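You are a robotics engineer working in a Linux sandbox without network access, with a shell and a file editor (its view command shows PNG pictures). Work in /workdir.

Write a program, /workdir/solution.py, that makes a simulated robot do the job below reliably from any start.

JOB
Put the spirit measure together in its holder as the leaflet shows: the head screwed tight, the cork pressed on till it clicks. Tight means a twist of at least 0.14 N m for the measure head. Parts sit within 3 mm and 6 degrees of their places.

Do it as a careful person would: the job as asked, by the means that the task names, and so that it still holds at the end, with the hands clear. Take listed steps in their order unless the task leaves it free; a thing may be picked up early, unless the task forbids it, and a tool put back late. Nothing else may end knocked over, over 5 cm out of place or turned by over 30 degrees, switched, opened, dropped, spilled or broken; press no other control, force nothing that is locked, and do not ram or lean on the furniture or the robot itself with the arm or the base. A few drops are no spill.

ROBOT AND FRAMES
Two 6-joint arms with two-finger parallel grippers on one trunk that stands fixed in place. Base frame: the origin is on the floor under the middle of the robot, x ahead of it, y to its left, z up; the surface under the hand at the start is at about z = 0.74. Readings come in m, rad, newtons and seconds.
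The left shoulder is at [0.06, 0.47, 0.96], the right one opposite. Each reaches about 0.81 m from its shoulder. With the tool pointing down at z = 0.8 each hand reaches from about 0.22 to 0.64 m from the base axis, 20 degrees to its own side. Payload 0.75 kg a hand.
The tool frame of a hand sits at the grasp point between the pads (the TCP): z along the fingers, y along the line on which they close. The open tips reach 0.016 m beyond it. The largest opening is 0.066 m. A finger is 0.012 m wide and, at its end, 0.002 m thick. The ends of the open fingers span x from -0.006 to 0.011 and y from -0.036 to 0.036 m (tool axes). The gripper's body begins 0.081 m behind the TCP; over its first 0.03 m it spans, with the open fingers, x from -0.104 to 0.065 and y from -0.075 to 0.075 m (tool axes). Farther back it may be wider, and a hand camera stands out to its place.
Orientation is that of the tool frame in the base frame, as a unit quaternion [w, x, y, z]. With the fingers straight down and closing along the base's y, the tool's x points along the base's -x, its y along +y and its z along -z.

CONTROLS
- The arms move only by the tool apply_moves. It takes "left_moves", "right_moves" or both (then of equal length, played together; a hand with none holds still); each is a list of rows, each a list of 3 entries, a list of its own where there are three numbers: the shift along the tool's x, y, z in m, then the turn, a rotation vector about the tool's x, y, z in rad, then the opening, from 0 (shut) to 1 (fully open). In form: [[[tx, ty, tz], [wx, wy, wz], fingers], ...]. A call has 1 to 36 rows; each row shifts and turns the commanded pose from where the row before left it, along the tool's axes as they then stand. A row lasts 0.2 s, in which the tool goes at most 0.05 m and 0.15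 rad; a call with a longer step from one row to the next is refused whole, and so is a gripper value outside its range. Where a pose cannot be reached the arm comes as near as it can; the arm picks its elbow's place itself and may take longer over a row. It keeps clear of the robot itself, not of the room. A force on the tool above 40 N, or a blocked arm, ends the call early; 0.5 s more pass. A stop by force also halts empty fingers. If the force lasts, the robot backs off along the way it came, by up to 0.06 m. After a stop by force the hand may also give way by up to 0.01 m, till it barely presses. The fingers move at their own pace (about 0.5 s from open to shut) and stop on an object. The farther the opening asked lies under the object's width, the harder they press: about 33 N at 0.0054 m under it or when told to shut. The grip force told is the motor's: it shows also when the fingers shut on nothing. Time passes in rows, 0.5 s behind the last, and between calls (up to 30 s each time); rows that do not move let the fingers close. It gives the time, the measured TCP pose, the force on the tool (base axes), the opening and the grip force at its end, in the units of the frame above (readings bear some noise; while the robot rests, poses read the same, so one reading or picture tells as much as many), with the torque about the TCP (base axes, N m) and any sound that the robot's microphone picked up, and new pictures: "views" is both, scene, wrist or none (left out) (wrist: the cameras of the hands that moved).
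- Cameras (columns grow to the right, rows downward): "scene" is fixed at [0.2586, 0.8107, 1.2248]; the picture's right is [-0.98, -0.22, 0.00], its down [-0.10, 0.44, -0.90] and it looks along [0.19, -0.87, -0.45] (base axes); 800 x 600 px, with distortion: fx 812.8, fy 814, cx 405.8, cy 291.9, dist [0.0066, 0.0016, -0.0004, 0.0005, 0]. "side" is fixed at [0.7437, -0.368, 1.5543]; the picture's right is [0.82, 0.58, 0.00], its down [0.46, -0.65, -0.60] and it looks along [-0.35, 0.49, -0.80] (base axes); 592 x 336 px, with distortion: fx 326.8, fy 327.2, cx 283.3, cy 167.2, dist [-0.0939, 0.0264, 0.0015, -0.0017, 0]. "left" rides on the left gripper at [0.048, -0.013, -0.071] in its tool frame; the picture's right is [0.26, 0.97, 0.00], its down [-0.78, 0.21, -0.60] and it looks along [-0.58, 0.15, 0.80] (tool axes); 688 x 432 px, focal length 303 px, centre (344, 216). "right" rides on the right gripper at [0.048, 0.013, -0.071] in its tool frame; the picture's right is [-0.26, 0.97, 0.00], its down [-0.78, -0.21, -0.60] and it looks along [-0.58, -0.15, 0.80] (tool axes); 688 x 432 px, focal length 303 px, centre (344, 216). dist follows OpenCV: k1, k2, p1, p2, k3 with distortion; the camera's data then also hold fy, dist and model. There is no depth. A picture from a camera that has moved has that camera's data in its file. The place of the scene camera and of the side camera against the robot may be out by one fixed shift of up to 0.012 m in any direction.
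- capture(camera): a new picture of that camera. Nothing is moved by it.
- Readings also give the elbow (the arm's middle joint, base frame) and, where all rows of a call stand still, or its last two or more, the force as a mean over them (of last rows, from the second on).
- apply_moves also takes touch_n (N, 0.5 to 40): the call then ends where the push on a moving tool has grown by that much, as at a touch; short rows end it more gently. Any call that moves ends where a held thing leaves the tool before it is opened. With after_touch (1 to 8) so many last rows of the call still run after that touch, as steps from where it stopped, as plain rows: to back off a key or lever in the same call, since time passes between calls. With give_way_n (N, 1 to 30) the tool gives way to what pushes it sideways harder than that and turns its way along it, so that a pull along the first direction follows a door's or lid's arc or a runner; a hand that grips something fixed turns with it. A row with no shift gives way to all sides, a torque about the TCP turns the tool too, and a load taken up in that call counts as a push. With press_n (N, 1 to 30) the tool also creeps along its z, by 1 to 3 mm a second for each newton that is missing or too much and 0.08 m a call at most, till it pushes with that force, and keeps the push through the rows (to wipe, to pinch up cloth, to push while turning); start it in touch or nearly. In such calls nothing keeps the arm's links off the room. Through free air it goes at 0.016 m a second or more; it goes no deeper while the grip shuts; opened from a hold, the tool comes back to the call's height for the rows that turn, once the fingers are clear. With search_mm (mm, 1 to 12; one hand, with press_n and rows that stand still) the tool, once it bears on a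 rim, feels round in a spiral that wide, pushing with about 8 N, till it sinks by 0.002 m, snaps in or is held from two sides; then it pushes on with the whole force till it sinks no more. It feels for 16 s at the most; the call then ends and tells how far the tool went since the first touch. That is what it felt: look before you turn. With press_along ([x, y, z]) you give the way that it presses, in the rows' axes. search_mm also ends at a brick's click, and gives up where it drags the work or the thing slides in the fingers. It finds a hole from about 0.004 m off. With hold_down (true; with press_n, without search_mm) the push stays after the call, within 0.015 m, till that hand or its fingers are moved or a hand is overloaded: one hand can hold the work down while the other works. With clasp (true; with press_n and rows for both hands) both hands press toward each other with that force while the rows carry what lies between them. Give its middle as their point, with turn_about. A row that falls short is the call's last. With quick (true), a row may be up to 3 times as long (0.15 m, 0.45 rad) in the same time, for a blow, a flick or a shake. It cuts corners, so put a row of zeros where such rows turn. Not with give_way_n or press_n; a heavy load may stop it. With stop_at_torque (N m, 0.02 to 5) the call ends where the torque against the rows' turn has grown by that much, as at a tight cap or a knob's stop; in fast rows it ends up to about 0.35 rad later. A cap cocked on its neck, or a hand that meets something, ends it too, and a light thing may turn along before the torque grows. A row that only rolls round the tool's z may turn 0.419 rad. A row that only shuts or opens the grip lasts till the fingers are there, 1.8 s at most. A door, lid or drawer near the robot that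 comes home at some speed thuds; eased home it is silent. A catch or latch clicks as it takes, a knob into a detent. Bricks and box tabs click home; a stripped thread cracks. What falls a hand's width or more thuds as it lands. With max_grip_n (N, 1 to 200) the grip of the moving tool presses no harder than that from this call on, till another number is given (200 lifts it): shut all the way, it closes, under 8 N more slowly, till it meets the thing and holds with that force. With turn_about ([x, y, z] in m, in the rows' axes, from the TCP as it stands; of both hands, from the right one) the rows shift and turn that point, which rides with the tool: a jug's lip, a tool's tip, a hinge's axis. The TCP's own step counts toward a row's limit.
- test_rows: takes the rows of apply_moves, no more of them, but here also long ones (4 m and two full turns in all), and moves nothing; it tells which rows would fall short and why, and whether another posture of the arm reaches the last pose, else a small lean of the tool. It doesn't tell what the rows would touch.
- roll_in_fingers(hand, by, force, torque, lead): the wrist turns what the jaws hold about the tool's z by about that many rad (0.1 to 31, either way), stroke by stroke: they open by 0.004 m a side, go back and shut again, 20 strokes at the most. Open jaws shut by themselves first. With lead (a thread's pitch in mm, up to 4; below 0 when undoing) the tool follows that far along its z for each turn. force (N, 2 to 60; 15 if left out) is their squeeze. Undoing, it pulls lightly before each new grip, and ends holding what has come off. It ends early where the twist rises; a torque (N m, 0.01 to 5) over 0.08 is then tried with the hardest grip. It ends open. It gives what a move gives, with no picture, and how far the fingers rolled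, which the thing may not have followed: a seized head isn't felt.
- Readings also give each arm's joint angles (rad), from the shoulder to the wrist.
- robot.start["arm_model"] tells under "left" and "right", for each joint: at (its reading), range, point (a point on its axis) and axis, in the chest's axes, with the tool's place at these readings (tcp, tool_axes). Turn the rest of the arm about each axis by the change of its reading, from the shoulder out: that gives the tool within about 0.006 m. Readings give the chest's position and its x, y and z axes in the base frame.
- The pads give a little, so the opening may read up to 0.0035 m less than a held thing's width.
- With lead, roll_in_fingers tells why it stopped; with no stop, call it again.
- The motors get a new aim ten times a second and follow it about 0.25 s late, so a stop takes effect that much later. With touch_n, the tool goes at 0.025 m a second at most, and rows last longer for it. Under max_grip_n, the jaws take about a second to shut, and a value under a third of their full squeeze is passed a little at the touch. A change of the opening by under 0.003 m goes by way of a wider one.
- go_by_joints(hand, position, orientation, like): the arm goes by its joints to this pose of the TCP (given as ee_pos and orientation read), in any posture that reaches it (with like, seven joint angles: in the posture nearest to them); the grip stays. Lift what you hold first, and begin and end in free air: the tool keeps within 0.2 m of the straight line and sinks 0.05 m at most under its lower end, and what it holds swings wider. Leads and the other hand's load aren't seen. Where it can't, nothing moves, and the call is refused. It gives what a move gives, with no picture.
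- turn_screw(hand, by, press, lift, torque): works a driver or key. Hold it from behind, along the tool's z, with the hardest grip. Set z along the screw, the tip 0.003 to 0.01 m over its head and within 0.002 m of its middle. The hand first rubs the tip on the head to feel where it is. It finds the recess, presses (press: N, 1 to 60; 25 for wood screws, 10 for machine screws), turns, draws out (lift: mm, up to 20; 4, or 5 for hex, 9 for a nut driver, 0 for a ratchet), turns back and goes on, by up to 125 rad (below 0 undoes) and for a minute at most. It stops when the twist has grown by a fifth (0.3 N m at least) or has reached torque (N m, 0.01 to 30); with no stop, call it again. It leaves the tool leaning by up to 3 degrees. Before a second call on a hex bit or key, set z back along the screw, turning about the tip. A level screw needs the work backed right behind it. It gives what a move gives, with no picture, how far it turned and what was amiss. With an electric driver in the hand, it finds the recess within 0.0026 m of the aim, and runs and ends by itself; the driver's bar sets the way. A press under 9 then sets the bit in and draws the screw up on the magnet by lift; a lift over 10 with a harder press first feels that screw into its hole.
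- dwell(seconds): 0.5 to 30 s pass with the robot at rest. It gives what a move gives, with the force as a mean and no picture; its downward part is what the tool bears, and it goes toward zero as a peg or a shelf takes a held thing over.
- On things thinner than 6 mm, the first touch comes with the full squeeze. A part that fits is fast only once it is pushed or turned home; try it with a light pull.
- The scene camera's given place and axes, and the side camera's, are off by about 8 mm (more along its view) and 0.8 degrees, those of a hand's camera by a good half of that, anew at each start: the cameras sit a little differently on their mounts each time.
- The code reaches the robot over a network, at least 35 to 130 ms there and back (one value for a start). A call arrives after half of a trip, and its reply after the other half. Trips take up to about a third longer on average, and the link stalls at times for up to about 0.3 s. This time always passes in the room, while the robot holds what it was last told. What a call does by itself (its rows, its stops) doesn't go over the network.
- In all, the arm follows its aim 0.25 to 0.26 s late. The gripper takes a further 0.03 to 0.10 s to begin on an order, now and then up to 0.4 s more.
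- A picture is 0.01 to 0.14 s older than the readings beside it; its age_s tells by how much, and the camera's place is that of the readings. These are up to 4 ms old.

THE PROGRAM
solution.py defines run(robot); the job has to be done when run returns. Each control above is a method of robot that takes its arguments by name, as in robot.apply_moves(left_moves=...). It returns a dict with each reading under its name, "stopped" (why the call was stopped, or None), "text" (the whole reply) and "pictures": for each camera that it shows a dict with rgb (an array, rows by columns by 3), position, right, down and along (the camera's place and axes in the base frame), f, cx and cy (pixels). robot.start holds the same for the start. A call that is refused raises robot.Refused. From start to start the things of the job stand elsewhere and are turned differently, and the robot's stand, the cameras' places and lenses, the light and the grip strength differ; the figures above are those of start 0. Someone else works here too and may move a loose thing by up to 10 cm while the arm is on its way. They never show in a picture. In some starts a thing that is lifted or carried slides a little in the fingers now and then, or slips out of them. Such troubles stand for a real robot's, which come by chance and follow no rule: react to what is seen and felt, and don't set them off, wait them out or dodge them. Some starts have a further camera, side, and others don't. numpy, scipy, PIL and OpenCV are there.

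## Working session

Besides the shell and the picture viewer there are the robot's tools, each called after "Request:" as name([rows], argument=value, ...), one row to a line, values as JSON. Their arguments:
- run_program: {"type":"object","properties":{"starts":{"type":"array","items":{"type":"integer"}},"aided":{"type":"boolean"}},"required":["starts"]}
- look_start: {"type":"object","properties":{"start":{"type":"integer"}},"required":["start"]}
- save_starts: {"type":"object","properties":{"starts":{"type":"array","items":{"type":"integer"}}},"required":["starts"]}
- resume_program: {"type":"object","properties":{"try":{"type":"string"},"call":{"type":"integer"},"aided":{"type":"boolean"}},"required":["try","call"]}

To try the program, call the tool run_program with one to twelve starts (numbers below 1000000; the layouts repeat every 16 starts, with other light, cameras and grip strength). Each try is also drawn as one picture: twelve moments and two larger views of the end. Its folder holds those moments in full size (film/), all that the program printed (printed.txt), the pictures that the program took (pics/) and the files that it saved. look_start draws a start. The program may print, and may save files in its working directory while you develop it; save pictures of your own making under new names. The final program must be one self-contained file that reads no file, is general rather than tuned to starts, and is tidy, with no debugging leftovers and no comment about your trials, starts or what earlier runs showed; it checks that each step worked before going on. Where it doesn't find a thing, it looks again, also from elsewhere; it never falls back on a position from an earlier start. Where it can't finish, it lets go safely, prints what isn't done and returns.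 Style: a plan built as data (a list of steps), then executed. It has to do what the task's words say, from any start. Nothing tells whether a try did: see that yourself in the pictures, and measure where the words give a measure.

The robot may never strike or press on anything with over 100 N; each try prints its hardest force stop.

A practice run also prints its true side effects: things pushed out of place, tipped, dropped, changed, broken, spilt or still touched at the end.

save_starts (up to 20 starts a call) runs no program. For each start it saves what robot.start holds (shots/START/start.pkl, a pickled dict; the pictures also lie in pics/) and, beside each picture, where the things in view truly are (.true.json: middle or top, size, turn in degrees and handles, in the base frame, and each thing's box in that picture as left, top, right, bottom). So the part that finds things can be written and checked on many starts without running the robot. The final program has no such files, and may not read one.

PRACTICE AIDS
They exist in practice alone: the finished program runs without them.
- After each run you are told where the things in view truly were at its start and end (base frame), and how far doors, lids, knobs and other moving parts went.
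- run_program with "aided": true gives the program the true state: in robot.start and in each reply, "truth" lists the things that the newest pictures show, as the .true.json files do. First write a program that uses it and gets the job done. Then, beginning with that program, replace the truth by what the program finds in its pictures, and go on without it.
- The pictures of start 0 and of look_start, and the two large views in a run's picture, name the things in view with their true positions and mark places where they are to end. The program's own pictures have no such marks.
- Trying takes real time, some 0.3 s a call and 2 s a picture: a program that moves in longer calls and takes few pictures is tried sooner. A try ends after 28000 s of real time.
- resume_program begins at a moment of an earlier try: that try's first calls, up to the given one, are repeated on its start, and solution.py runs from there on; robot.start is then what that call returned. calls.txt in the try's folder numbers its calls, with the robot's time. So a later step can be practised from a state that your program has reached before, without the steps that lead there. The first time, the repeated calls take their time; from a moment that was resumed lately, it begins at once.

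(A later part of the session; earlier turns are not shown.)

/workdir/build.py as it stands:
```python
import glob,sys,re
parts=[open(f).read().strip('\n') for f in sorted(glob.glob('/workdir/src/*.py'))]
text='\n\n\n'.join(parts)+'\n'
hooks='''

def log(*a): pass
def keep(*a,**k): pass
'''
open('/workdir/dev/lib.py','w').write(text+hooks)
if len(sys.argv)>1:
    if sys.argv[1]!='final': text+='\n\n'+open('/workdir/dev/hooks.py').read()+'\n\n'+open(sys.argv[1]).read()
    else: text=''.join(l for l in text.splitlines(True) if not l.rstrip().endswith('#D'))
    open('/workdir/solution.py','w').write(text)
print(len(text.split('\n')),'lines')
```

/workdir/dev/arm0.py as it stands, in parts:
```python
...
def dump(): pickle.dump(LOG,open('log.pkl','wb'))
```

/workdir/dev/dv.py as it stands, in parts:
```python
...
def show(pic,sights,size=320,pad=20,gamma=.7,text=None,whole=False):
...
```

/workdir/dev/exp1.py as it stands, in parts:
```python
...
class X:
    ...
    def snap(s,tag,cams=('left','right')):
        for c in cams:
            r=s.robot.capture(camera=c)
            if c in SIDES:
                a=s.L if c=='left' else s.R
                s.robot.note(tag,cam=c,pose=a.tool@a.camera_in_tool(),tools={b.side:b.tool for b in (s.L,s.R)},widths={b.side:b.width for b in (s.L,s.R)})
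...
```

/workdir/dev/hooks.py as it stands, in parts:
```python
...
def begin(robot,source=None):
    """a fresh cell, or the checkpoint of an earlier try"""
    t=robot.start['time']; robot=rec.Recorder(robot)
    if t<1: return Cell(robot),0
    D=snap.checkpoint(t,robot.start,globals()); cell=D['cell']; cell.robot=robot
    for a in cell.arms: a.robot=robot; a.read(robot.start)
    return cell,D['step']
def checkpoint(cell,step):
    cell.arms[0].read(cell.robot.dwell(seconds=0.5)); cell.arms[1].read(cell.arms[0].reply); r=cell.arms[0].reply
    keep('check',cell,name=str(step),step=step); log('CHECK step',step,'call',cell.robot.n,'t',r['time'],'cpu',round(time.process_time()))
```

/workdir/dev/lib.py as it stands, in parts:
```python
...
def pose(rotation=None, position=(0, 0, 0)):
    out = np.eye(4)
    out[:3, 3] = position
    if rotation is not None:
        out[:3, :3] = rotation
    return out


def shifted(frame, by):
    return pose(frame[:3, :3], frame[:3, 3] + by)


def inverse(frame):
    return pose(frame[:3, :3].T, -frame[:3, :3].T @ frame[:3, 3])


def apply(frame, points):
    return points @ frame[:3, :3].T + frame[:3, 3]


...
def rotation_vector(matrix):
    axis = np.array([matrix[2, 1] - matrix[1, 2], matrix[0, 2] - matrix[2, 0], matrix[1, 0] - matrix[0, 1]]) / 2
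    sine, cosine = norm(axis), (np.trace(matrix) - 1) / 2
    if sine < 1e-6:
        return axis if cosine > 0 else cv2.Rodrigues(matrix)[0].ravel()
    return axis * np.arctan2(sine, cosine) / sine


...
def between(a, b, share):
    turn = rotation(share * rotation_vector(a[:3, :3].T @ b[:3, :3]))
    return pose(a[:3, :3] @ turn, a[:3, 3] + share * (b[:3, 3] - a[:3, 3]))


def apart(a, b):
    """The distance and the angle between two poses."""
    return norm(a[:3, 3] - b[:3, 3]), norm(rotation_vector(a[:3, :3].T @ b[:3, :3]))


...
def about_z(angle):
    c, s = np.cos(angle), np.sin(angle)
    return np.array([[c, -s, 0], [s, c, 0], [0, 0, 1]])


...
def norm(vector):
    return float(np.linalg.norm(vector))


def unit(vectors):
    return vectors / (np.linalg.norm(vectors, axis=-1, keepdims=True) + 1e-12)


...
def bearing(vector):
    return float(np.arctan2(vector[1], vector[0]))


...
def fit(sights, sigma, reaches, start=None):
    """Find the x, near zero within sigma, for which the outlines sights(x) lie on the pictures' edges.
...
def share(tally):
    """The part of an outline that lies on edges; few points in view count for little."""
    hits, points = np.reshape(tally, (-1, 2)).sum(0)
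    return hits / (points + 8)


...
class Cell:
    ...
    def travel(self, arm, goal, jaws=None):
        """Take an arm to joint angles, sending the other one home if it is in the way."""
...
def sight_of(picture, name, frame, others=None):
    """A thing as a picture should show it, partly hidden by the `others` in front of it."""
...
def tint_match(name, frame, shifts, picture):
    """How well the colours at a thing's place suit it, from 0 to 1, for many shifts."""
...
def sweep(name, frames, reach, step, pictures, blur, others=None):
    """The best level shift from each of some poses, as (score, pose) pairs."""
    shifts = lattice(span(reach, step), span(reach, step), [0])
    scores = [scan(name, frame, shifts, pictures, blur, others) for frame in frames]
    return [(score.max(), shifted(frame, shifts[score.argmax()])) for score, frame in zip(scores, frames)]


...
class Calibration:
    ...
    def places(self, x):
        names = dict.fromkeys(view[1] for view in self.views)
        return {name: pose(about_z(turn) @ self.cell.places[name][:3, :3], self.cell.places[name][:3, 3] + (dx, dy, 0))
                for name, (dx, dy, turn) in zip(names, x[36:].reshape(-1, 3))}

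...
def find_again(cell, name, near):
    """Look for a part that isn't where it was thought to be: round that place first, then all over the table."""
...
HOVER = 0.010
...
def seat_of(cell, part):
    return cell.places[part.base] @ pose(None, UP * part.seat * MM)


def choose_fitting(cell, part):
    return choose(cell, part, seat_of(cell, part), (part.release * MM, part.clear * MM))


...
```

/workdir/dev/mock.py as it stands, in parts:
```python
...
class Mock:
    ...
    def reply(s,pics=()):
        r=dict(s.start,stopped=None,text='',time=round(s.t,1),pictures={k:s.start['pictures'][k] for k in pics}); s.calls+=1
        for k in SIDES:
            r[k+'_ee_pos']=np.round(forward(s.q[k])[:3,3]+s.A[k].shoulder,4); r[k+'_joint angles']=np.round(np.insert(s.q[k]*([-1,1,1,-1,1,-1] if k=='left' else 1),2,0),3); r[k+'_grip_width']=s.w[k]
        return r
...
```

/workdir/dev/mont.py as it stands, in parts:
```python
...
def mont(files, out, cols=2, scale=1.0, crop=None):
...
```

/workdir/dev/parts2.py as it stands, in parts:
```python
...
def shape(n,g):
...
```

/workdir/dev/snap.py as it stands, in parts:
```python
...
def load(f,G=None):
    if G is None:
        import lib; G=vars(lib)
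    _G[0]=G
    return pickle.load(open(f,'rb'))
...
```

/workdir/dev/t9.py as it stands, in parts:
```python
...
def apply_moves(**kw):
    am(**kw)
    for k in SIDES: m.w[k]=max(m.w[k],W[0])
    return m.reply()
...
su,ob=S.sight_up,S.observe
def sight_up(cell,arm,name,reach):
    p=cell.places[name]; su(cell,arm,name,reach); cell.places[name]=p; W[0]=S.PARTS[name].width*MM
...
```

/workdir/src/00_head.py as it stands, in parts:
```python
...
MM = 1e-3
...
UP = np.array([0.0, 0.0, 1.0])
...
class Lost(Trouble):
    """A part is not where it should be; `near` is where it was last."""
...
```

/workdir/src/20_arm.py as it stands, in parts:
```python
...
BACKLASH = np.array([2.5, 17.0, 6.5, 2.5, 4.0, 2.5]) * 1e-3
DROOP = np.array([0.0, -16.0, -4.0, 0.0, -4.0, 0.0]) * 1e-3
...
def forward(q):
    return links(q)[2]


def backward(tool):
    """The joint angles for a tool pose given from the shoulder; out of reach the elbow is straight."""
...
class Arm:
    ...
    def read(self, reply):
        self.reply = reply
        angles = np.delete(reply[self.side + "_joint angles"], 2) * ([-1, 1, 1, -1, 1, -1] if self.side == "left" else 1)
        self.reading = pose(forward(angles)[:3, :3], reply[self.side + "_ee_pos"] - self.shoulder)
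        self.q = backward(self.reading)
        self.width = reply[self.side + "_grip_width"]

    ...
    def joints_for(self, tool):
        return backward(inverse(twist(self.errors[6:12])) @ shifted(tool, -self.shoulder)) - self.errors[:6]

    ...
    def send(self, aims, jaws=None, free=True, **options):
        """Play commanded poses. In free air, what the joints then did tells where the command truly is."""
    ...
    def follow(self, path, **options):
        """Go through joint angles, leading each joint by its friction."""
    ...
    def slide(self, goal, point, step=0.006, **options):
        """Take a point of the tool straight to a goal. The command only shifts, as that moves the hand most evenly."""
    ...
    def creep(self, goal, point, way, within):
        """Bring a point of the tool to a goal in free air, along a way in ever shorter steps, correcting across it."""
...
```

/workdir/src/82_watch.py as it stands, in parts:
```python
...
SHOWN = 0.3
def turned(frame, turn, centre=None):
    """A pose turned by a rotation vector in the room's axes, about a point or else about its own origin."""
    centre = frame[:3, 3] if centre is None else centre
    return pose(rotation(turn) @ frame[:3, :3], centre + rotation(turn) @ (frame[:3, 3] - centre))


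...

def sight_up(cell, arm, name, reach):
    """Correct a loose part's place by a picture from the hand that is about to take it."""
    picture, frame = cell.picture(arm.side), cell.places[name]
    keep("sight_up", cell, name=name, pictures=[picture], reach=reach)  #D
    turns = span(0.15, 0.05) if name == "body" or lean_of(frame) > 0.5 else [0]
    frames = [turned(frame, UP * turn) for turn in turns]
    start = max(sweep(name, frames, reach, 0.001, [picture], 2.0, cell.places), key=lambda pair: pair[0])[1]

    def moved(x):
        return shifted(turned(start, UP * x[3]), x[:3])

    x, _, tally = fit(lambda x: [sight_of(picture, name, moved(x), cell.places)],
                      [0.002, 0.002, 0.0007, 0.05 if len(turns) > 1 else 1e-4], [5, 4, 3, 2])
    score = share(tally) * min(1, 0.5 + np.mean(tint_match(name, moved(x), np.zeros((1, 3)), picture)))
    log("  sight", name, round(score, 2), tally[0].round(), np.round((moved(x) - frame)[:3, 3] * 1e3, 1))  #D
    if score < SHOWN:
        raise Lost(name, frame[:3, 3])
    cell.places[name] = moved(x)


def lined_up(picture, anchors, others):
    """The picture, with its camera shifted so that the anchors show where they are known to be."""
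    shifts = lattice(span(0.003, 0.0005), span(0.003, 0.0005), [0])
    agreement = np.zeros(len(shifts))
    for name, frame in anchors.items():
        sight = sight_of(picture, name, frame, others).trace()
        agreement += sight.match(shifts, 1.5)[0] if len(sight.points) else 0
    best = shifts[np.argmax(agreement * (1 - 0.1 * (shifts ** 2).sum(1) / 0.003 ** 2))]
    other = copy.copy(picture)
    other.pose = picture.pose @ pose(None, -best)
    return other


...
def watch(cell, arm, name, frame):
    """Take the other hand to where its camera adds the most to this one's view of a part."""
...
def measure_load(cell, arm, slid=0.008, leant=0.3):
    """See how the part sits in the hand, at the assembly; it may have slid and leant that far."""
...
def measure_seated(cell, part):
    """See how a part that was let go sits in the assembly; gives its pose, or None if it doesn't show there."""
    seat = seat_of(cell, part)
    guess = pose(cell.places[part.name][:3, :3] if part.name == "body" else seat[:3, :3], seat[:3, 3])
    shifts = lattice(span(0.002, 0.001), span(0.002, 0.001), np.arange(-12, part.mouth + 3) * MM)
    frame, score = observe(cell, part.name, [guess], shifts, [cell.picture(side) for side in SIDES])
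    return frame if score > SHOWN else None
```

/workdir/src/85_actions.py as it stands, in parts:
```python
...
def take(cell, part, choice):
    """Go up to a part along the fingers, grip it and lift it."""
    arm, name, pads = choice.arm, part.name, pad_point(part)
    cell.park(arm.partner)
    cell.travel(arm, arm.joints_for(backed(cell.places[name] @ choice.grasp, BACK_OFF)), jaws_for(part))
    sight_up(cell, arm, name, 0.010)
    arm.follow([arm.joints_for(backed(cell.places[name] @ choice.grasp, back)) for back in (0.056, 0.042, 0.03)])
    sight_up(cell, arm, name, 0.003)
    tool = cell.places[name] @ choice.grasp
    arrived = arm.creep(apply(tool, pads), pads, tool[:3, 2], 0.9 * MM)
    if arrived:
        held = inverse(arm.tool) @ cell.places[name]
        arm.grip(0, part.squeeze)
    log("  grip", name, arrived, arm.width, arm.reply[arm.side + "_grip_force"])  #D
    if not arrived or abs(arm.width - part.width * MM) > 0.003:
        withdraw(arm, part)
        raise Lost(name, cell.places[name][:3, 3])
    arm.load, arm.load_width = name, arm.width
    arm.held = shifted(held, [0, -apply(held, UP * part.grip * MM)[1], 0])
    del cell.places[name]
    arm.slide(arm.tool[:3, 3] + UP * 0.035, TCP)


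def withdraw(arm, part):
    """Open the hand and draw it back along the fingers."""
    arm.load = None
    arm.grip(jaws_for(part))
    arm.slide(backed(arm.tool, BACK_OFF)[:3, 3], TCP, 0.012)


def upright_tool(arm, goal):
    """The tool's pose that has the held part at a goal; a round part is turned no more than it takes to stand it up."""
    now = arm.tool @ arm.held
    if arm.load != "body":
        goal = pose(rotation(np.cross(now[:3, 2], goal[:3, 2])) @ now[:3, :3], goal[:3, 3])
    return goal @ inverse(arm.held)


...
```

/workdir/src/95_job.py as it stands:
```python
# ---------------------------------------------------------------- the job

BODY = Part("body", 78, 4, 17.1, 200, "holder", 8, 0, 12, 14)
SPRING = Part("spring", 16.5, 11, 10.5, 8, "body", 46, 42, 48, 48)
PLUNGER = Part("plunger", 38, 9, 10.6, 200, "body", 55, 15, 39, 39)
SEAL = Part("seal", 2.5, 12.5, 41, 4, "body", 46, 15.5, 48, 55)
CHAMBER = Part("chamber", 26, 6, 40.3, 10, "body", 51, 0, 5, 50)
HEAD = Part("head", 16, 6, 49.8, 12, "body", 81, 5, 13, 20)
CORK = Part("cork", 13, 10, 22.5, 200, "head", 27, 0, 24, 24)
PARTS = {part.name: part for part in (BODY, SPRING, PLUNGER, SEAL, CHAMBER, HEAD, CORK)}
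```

```bash
cd /workdir; for s in 0 2; do grep -E '^(TRIAL|orient|tool|None|STOP|LOST)' runs/019_start$s/log.txt | sed -E 's/ +/ /g; s/\[ /[/g' | cut -c1-260; done; grep -v creep runs/019_start10/log.txt | tail -32 | sed -E 's/ +/ /g; s/\[ /[/g'| cut -c1-130
```

```text
LOST body
tool in seat [[0.86, 0.5, -0.0], [0.1, -0.18, -0.98]] radial [0.74 -0.68 0. ]
orient 3 [0.002 0.007 -0. ]
TRIAL 0 S 0 calls 36 t 30 end [0.7 0.9 10. -21.6 -33.6 3.6] seen [0.6 1.2 9.3 -7.8 -33.5 -4. ]
orient 3 [-0.001 -0.003 -0.002]
TRIAL 1 S 1 calls 26 t 22 end [1.6 -1.4 5.3 38.6 85.2 30.9] seen [0.6 -0.2 5.4 58.3 97.3 -14.2]
orient 4 [-0. 0.001 -0.002]
TRIAL 2 S 0 calls 13 t 11 end [-0.1 2. 4.7 7.8 -1.3 -5.2] seen [0.8 2.5 4.1 20.2 -16. -5.4]
orient 3 [0.002 0.002 0.005]
TRIAL 3 S 1 calls 5 t 4 end [0.2 2. 5.4 46. 88.1 -5.6] seen [1.1 0.6 5. 30.8 80.3 -6.7]
orient 4 [-0.001 0.001 -0.002]
TRIAL 4 S 0 calls 36 t 30 end [-0.9 1.5 10.4 -16.4 -17.7 3.8] seen [0.9 0.7 9.6 -24.1 -33.5 18.2]
orient 2 [0.002 0.002 0.003]
TRIAL 5 S 1 calls 9 t 8 end [0.4 1.5 4.6 46. 81. -0.4] seen [1.1 0.7 4. 36.2 69.5 -1.2]
orient 3 [0.002 -0.001 -0. ]
TRIAL 6 S 2 calls 1 t 8 end [6.1 -4. -0.1 -26.3 -35.5 -8.9] seen [1.5 -0.1 -0.5 30.8 21.6 -22.1]
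orient 2 [-0.002 0.001 0.002]
TRIAL 7 S 2 calls 1 t 9 end [2.3 -0.9 -1.5 -19. -25.6 -24.3] seen [0. 2.2 -1.8 24.8 3.1 5.7]
tool in seat [[0.5, 0.86, 0.0], [0.48, -0.28, -0.83]] radial [0.65 -0.76 0. ]
orient 2 [-0.011 0.003 -0.005]
TRIAL 0 S 0 calls 9 t 7 end [0.8 -0.1 4.8 3.3 -8.3 4.7] seen [0.9 -0.6 5.1 -6.6 -9.8 19.6]
orient 2 [0.001 -0.002 0.004]
TRIAL 1 S 1 calls 10 t 8 end [-0.1 0.2 5.1 47.7 92.9 -4.5] seen [0.9 0.1 5.9 44.1 93.2 20.6]
orient 4 [-0.002 0.001 -0.001]
TRIAL 2 S 0 calls 22 t 17 end [-0.1 0.2 3.9 -17.2 -10. -6.7] seen [0.9 0.5 3.8 -22.8 -16.6 -5. ]
orient 2 [-0.003 -0.001 0.001]
TRIAL 3 S 1 calls 17 t 13 end [1.9 -0.7 1.3 45.4 92.4 0.7] seen [2.5 -0.3 1.6 39.1 80.4 -4. ]
orient 2 [0.004 0.005 -0.001]
TRIAL 4 S 0 calls 9 t 7 end [-1.8 1.5 5.1 -31.7 -24.8 0.8] seen [2.2 -0.5 6.1 -61.2 -78.6 -11.3]
orient 3 [-0.005 -0.002 -0.004]
TRIAL 5 S 1 calls 36 t 27 end [2.3 -2.5 20.5 25.3 75.3 1.8] seen [3.2 -2.2 21.2 29. 62.7 -4. ]
orient 3 [0.002 0.003 -0.001]
TRIAL 6 S 2 calls 1 t 4 end [3.8 -2.2 -1.8 -11.4 -20. 10.8] seen [0.4 -0.2 -0.4 11.5 29.1 6. ]
orient 4 [0.01 0.001 -0.005]
TRIAL 7 S 2 calls 1 t 4 end [3.7 -2.4 -1.2 -14.7 -1.2 10.2] seen [-0. -0.7 0.6 1.4 50.6 3.2]
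search leaflet 0.7717260952269726
search board 0.6986217539630963
search seal 0.6653642111833765
search cork 0.7275420941451219
search head 0.5930924317756797
search plunger 0.5627557958067642
search chamber 0.6770510000931046
search body 0.547049187045846
search spring 0.4759449179293193
CHECK step 1 call 51 t 117.4 cpu 49
 sight body 0.12 [22. 178.] [-9.8 -10.2 -0.2]
LOST body
find again body [np.float64(0.6077641484518295), np.float64(0.2608730864372448)] [[0. 0. 1. ]
 [0.4116 -0.1472 0.74 ]]
 sight body 0.12 [25. 193.] [-10.3 -9.9 -0.2]
LOST body
find again body [np.float64(0.434513832144424), np.float64(0.1881575637126548)] [[0. 0. 1. ]
 [0.4136 -0.1492 0.74 ]]
 sight body 0.12 [24. 203.] [-12.6 -9.6 -0.1]
LOST body
find again body [np.float64(0.6108238355422918), np.float64(0.23430486463526826)] [[0. 0. 1. ]
 [0.4136 -0.1472 0.74 ]]
Traceback (most recent call last):
 File "solution.py", line 1563, in run
 cell.travel(arm,arm.joints_for(goal@inverse(arm.held))); watch(cell,arm,part.name,goal)
 ~~~~~~~^^^^^^^^^^
 File "solution.py", line 50, in inverse
 return pose(frame[:3, :3].T, -frame[:3, :3].T @ frame[:3, 3])
 ~~~~~^^^^^^^^
TypeError: 'NoneType' object is not subscriptable
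```

```bash
cd /workdir/dev; cat > v1.py <<'E'
from dv import *
import snap,sys
ims=[]
for f in sys.argv[1:]:
    D=snap.load(f); c=D['cell']; n=D['name']
    for p in D['pictures']:
        fr=D['guesses'][0] if 'guesses' in D else c.places[n]
        ims.append(show(p,[sight_of(p,n,fr,c.places)],size=420,pad=60,text=f.split('/')[-1][:20]))
    print(f,np.round(fr[:3,3],4),round(np.degrees(bearing(fr[:3,0]))),[a.errors.round(3) for a in c.arms if a is D['pictures'][0].arm])
mont(ims,3,'../pics/a.png') if 0 else None
H=max(i.shape[0] for i in ims); from PIL import Image
rows=[np.hstack([np.pad(i,((0,H-i.shape[0]),(0,420-i.shape[1]+2),(0,0))) for i in (ims+[ims[0]*0]*3)[k:k+3]]) for k in range(0,len(ims),3)]
Image.fromarray(np.vstack(rows)).save('../pics/a.png')
E
python v1.py ../runs/019_start10/keep/*sight_up* | cut -c1-250; cat mont.py
```

```text
../runs/019_start10/keep/002_sight_up_body.pkl [ 0.4136 -0.1492  0.74  ] -10 [array([-0.02 , -0.008, -0.009,  0.067,  0.021,  0.004,  0.002, -0.001,  0.002,  0.002,  0.017, -0.003,  0.004, -0.   , -0.003, -0.011, -0.013,  0.006])]
../runs/019_start10/keep/003_sight_up_body.pkl [ 0.4116 -0.1472  0.74  ] -11 [array([-0.02 , -0.008, -0.009,  0.067,  0.021,  0.004,  0.002, -0.001,  0.002,  0.002,  0.017, -0.003,  0.004, -0.   , -0.003, -0.011, -0.013,  0.006])]
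../runs/019_start10/keep/004_sight_up_body.pkl [ 0.4136 -0.1492  0.74  ] -11 [array([-0.02 , -0.008, -0.009,  0.067,  0.021,  0.004,  0.002, -0.001,  0.002,  0.002,  0.017, -0.003,  0.004, -0.   , -0.003, -0.011, -0.013,  0.006])]
import sys
from PIL import Image, ImageDraw
def mont(files, out, cols=2, scale=1.0, crop=None):
    ims=[Image.open(f).convert('RGB') if isinstance(f,str) else Image.fromarray(f) for f in files]
    if crop: ims=[im.crop(crop) for im in ims]
    ims=[im.resize((int(im.width*scale),int(im.height*scale)),Image.LANCZOS) for im in ims]
    w=max(i.width for i in ims); h=max(i.height for i in ims)
    W=Image.new('RGB',(w*cols,h*((len(ims)+cols-1)//cols)))
    for k,(im,f) in enumerate(zip(ims,files)):
        W.paste(im,((k%cols)*w,(k//cols)*h))
        ImageDraw.Draw(W).text(((k%cols)*w+3,(k//cols)*h+3),f.split('/')[-1] if isinstance(f,str) else str(k),fill=(255,255,0))
    W.save(out)
if __name__=='__main__':
    import argparse
    a=argparse.ArgumentParser(); a.add_argument('f',nargs='+'); a.add_argument('-o',default='/workdir/pics/a.png'); a.add_argument('-c',type=int,default=2); a.add_argument('-s',type=float,default=1); a.add_argument('-r',default=None)
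    a=a.parse_args(); mont(a.f,a.o,a.c,a.s,tuple(map(int,a.r.split(','))) if a.r else None)
```

View /workdir/pics/a.png

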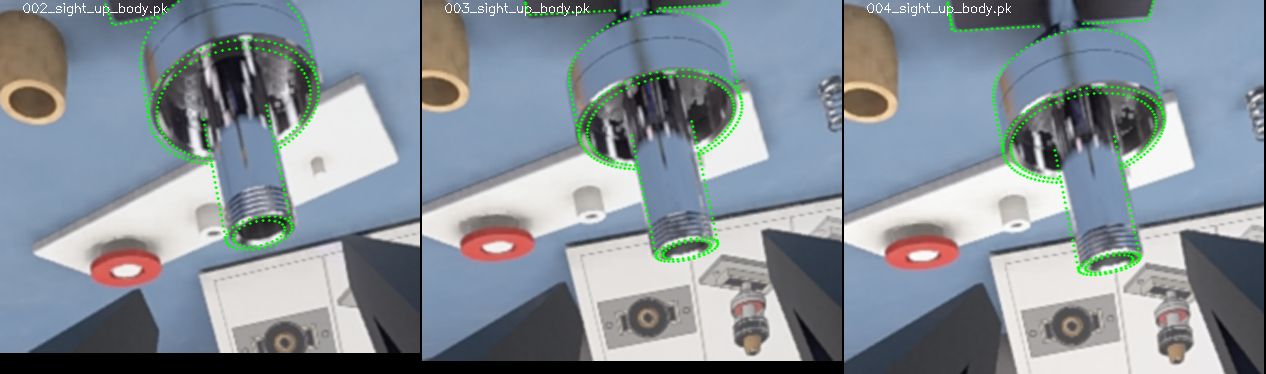

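```bash
cd /workdir; python - <<'E'
s=open('src/82_watch.py').read()
a,b=s.index("    frames = [turned(frame, UP * turn) for turn in turns]"),s.index("def lined_up(")
s=s[:a]+'''    frames = [turned(frame, UP * turn) for turn in turns]

    def fitted(start):
        def moved(x):
            return shifted(turned(start, UP * x[3]), x[:3])

        x, _, tally = fit(lambda x: [sight_of(picture, name, moved(x), cell.places)],
                          [0.002, 0.002, 0.0007, 0.05 if len(turns) > 1 else 1e-4], [5, 4, 3, 2])
        return share(tally) * min(1, 0.5 + np.mean(tint_match(name, moved(x), np.zeros((1, 3)), picture))), moved(x)

    starts = [max(sweep(name, frames, within, 0.001, [picture], 2.0, cell.places), key=lambda pair: pair[0])[1]
              for within in (0, 0.002, 0.005, 0.012)]
    score, place = max(map(fitted, starts), key=lambda pair: pair[0])
    log("  sight", name, round(score, 2), np.round((place - frame)[:3, 3] * 1e3, 1))  #D
    if score < SHOWN:
        raise Lost(name, frame[:3, 3])
    cell.places[name] = place


'''+s[b:]
s=s.replace("def sight_up(cell, arm, name, reach):","def sight_up(cell, arm, name):").replace(", pictures=[picture], reach=reach)",", pictures=[picture])")
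open('src/82_watch.py','w').write(s)
s=open('src/85_actions.py').read()
s=s.replace("name, 0.010)","name)").replace("name, 0.003)","name)")
open('src/85_actions.py','w').write(s)
s=open('dev/t9.py').read()
s=s.replace(",name,reach)",",name)")
open('dev/t9.py','w').write(s)
s=open('src/95_job.py').read()
s=s.replace("6, 40.3, 10,","6, 40.3, 20,").replace('49.8, 12, "body", 81, 5, 13, 20','49.3, 200, "body", 84, 0, 10, 17')
open('src/95_job.py','w').write(s)
E
cat > dev/tail5.py <<'E'
def orient(cell,arm,part,turn,height,lean=(0,0,0)):
    for k in range(6):
        if k in (0,2): measure_load(cell,arm)
        tool=upright_tool(arm,shifted(seat_of(cell,part)@pose(about_z(turn)),UP*height))
        tool=turned(tool,np.array(lean,float),apply(tool,arm.held[:3,3])); e=rotation_vector(tool[:3,:3]@arm.tool[:3,:3].T)
        if k>=1 and abs(e[2])<.008 and norm(e[:2])<.025 and apart(tool,arm.tool)[0]<.005: break
        arm.follow([arm.joints_for(between(arm.tool,tool,s)) for s in (.5,1)])
    log('orient',k,np.round(e,3))
def trials(cell,part,plan):
        robot=cell.robot
        for attempt in range(4):
            try: choice=choose_fitting(cell,part); take(cell,part,choice); break
            except Lost as e: log('LOST',e.name); find_again(cell,e.name,e.near)
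        arm=choice.arm; seat=seat_of(cell,part)@pose(about_z(choice.turn)); hover=part.clear*MM+HOVER; goal=shifted(seat,UP*hover); mouth=part.mouth*MM
        cell.travel(arm,arm.joints_for(goal@inverse(arm.held))); watch(cell,arm,part.name,goal)
        log('PART',part.name,arm.side,'tilt',round(np.arccos(-arm.tool[2,2]),2),'width',arm.width,'mouth',part.mouth,'release',part.release)
        def state():
            P=arm.tool@arm.held; return np.r_[(P-seat_of(cell,part))[:3,3]*1e3,P[:2,2]*1e3,arm.reply[arm.side+'_contact_force']]
        R=[]
        for trial,S in enumerate(plan):
            low=unit((arm.tool[:3,2]-arm.tool[:3,0])*[1,1,0])
            orient(cell,arm,part,choice.turn,hover,np.cross(UP,low)*(.08 if S==1 else 0))
            end=arm.held[:3,3]; off=-low*1.6*MM*(S==1); c=seat_of(cell,part)[:3,3]
            if part.clear>part.mouth+4:
                arm.creep(c+off+UP*(mouth+.008),end,-UP,1.2*MM); measure_load(cell,arm,.003,.12); end=arm.held[:3,3]; c=seat_of(cell,part)[:3,3]
            arm.creep(c+off+UP*(mouth+.0035),end,-UP,.8*MM); E=[state()]; t0=arm.reply['time']
            if S<2:
                lead=(forward(backward(arm.aim)+(BACKLASH[1]-arm.lead[1])*np.eye(6)[1])-arm.reading)[2,3]; top=apply(arm.tool,end)[2]
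                for i in range(24):
                    here=apply(arm.tool,end); h=here[2]-c[2]
                    if h<max(mouth-.004,.001): break
                    if S==0: target=c+about_z(i*.8)[:,0]*np.clip(i-6,0,15)*.1*MM
                    else: target=c+off*np.clip(1-(i-4)/3,-1,1)
                    top=max(top-1*MM,c[2]+mouth-(.006 if h>mouth-.002 else .009)); z=arm.reading[2,3]+lead+(top-here[2])
                    arm.send([shifted(arm.aim,np.r_[(target-here)[:2]*.7,z-arm.aim[2,3]])],free=False); E.append(state())
            else:
                r=robot.apply_moves(**{arm.side+'_moves':[[[0,0,0],[0,0,0],0]]*4},press_n=S,search_mm=4,press_along=(-UP@arm.tool[:3,:3]).tolist())
                arm.read(r); arm.aim=forward(arm.q+DROOP); E.append(state()); log('R',r['stopped'],[l for l in r['text'].split('\n') if l and not l.startswith(('left_','right_','chest','time'))])
            ok=measure_load(cell,arm,.006,.24); E.append(state())
            log('TRIAL S',S,'calls',len(E)-2,'t',round(arm.reply['time']-t0),'end',E[-2][:5].round(1),'seen',ok,E[-1][:5].round(1),'w',arm.width); R.append((S,np.array(E)))
            pickle.dump(R,open(f'R_{part.name}.pkl','wb'))
            if trial>=len(plan)-2 and S>=2 and E[-1][2]<part.mouth-3: break
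            here=apply(arm.tool,end)
            for h in np.linspace(here[2],c[2]+hover,int((c[2]+hover-here[2])/.008)+2)[1:]: arm.slide(c*[1,1,0]+UP*h,arm.held[:3,3],.003)
        cell.places[part.name]=arm.tool@arm.held
        withdraw(arm,part); frame=measure_seated(cell,part)
        log("SEATED", None if frame is None else np.round((inverse(seat_of(cell, part)) @ frame)[:3, 3] * 1e3, 1))
        cell.places[part.name] = frame if part.name in ("body", "head") and frame is not None else seat_of(cell, part)
        cell.built.append(part.name)
def run(robot):
    cell,first=begin(robot)
    steps=[(survey,),(trials,BODY,(4,4))]+[(trials,p,(0,0,1,2,2)) for p in (SPRING,PLUNGER,SEAL,CHAMBER)]+[(trials,HEAD,(0,4,4))]
    try:
        for k,(f,*a) in enumerate(steps):
            if k<first: continue
            if k>first: checkpoint(cell,k)
            f(cell,*a)
        checkpoint(cell,len(steps))
    except Exception as e: log(traceback.format_exc()); print('FAIL',repr(e))
E
python build.py dev/tail5.py; cd dev; python t9.py 0; grep -v -e creep -e cpu -e observe /tmp/m/log.txt | tail -4 | cut -c1-200
```

```text
1609 lines
1077 1306
orient 1 [0.004 0.003 0.   ]
R None []
TRIAL S 4 calls 1 t 1 end [ 0.   0.  14.7 -6.8  5.6] seen True [ 0.   0.  14.7 -6.8  5.6] w 0.0493
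SEATED [0. 0. 0.]
```

Request:
run_program(starts=[0,10,2,5])

```text
start 0: the simulator could not run this start; take another

start 10: the simulator could not run this start; take another

start 2: the simulator could not run this start; take another

start 5: the program ran to its end; ended at 474 s after 403 calls; force stops 0; side effects: measure body is still touched; picture: runs/020_start5/film.png
truly, at the start (base frame, m): measure body middle [0.449, 0.067, 0.787], turned -54.0 degrees; measure spring middle [0.572, 0.006, 0.751], turned 118.0 degrees; brass plunger middle [0.359, -0.032, 0.763], turned -55.0 degrees; red seal middle [0.511, -0.34, 0.76], turned -90.0 degrees; clear chamber middle [0.564, 0.211, 0.758], turned 97.0 degrees; measure head middle [0.552, -0.099, 0.765], turned -52.0 degrees; tapered cork middle [0.374, -0.133, 0.752], turned 137.0 degrees; draining board middle [0.511, -0.278, 0.751], turned -90.0 degrees
truly, at the end (base frame, m): measure body middle [0.481, -0.02, 0.795], turned -90.0 degrees; brass plunger middle [0.48, -0.02, 0.825], turned -108.0 degrees; red seal middle [0.452, -0.189, 0.742], turned 87.0 degrees; clear chamber middle [0.564, 0.211, 0.758], turned 97.0 degrees; measure head middle [0.552, -0.099, 0.765], turned -52.0 degrees; tapered cork middle [0.374, -0.133, 0.752], turned 137.0 degrees; leaflet middle [0.723, 0.088, 0.873], turned -92.0 degrees; draining board middle [0.509, -0.278, 0.751], turned -91.0 degrees
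FAIL Lost('the seal is not where it should be')
```

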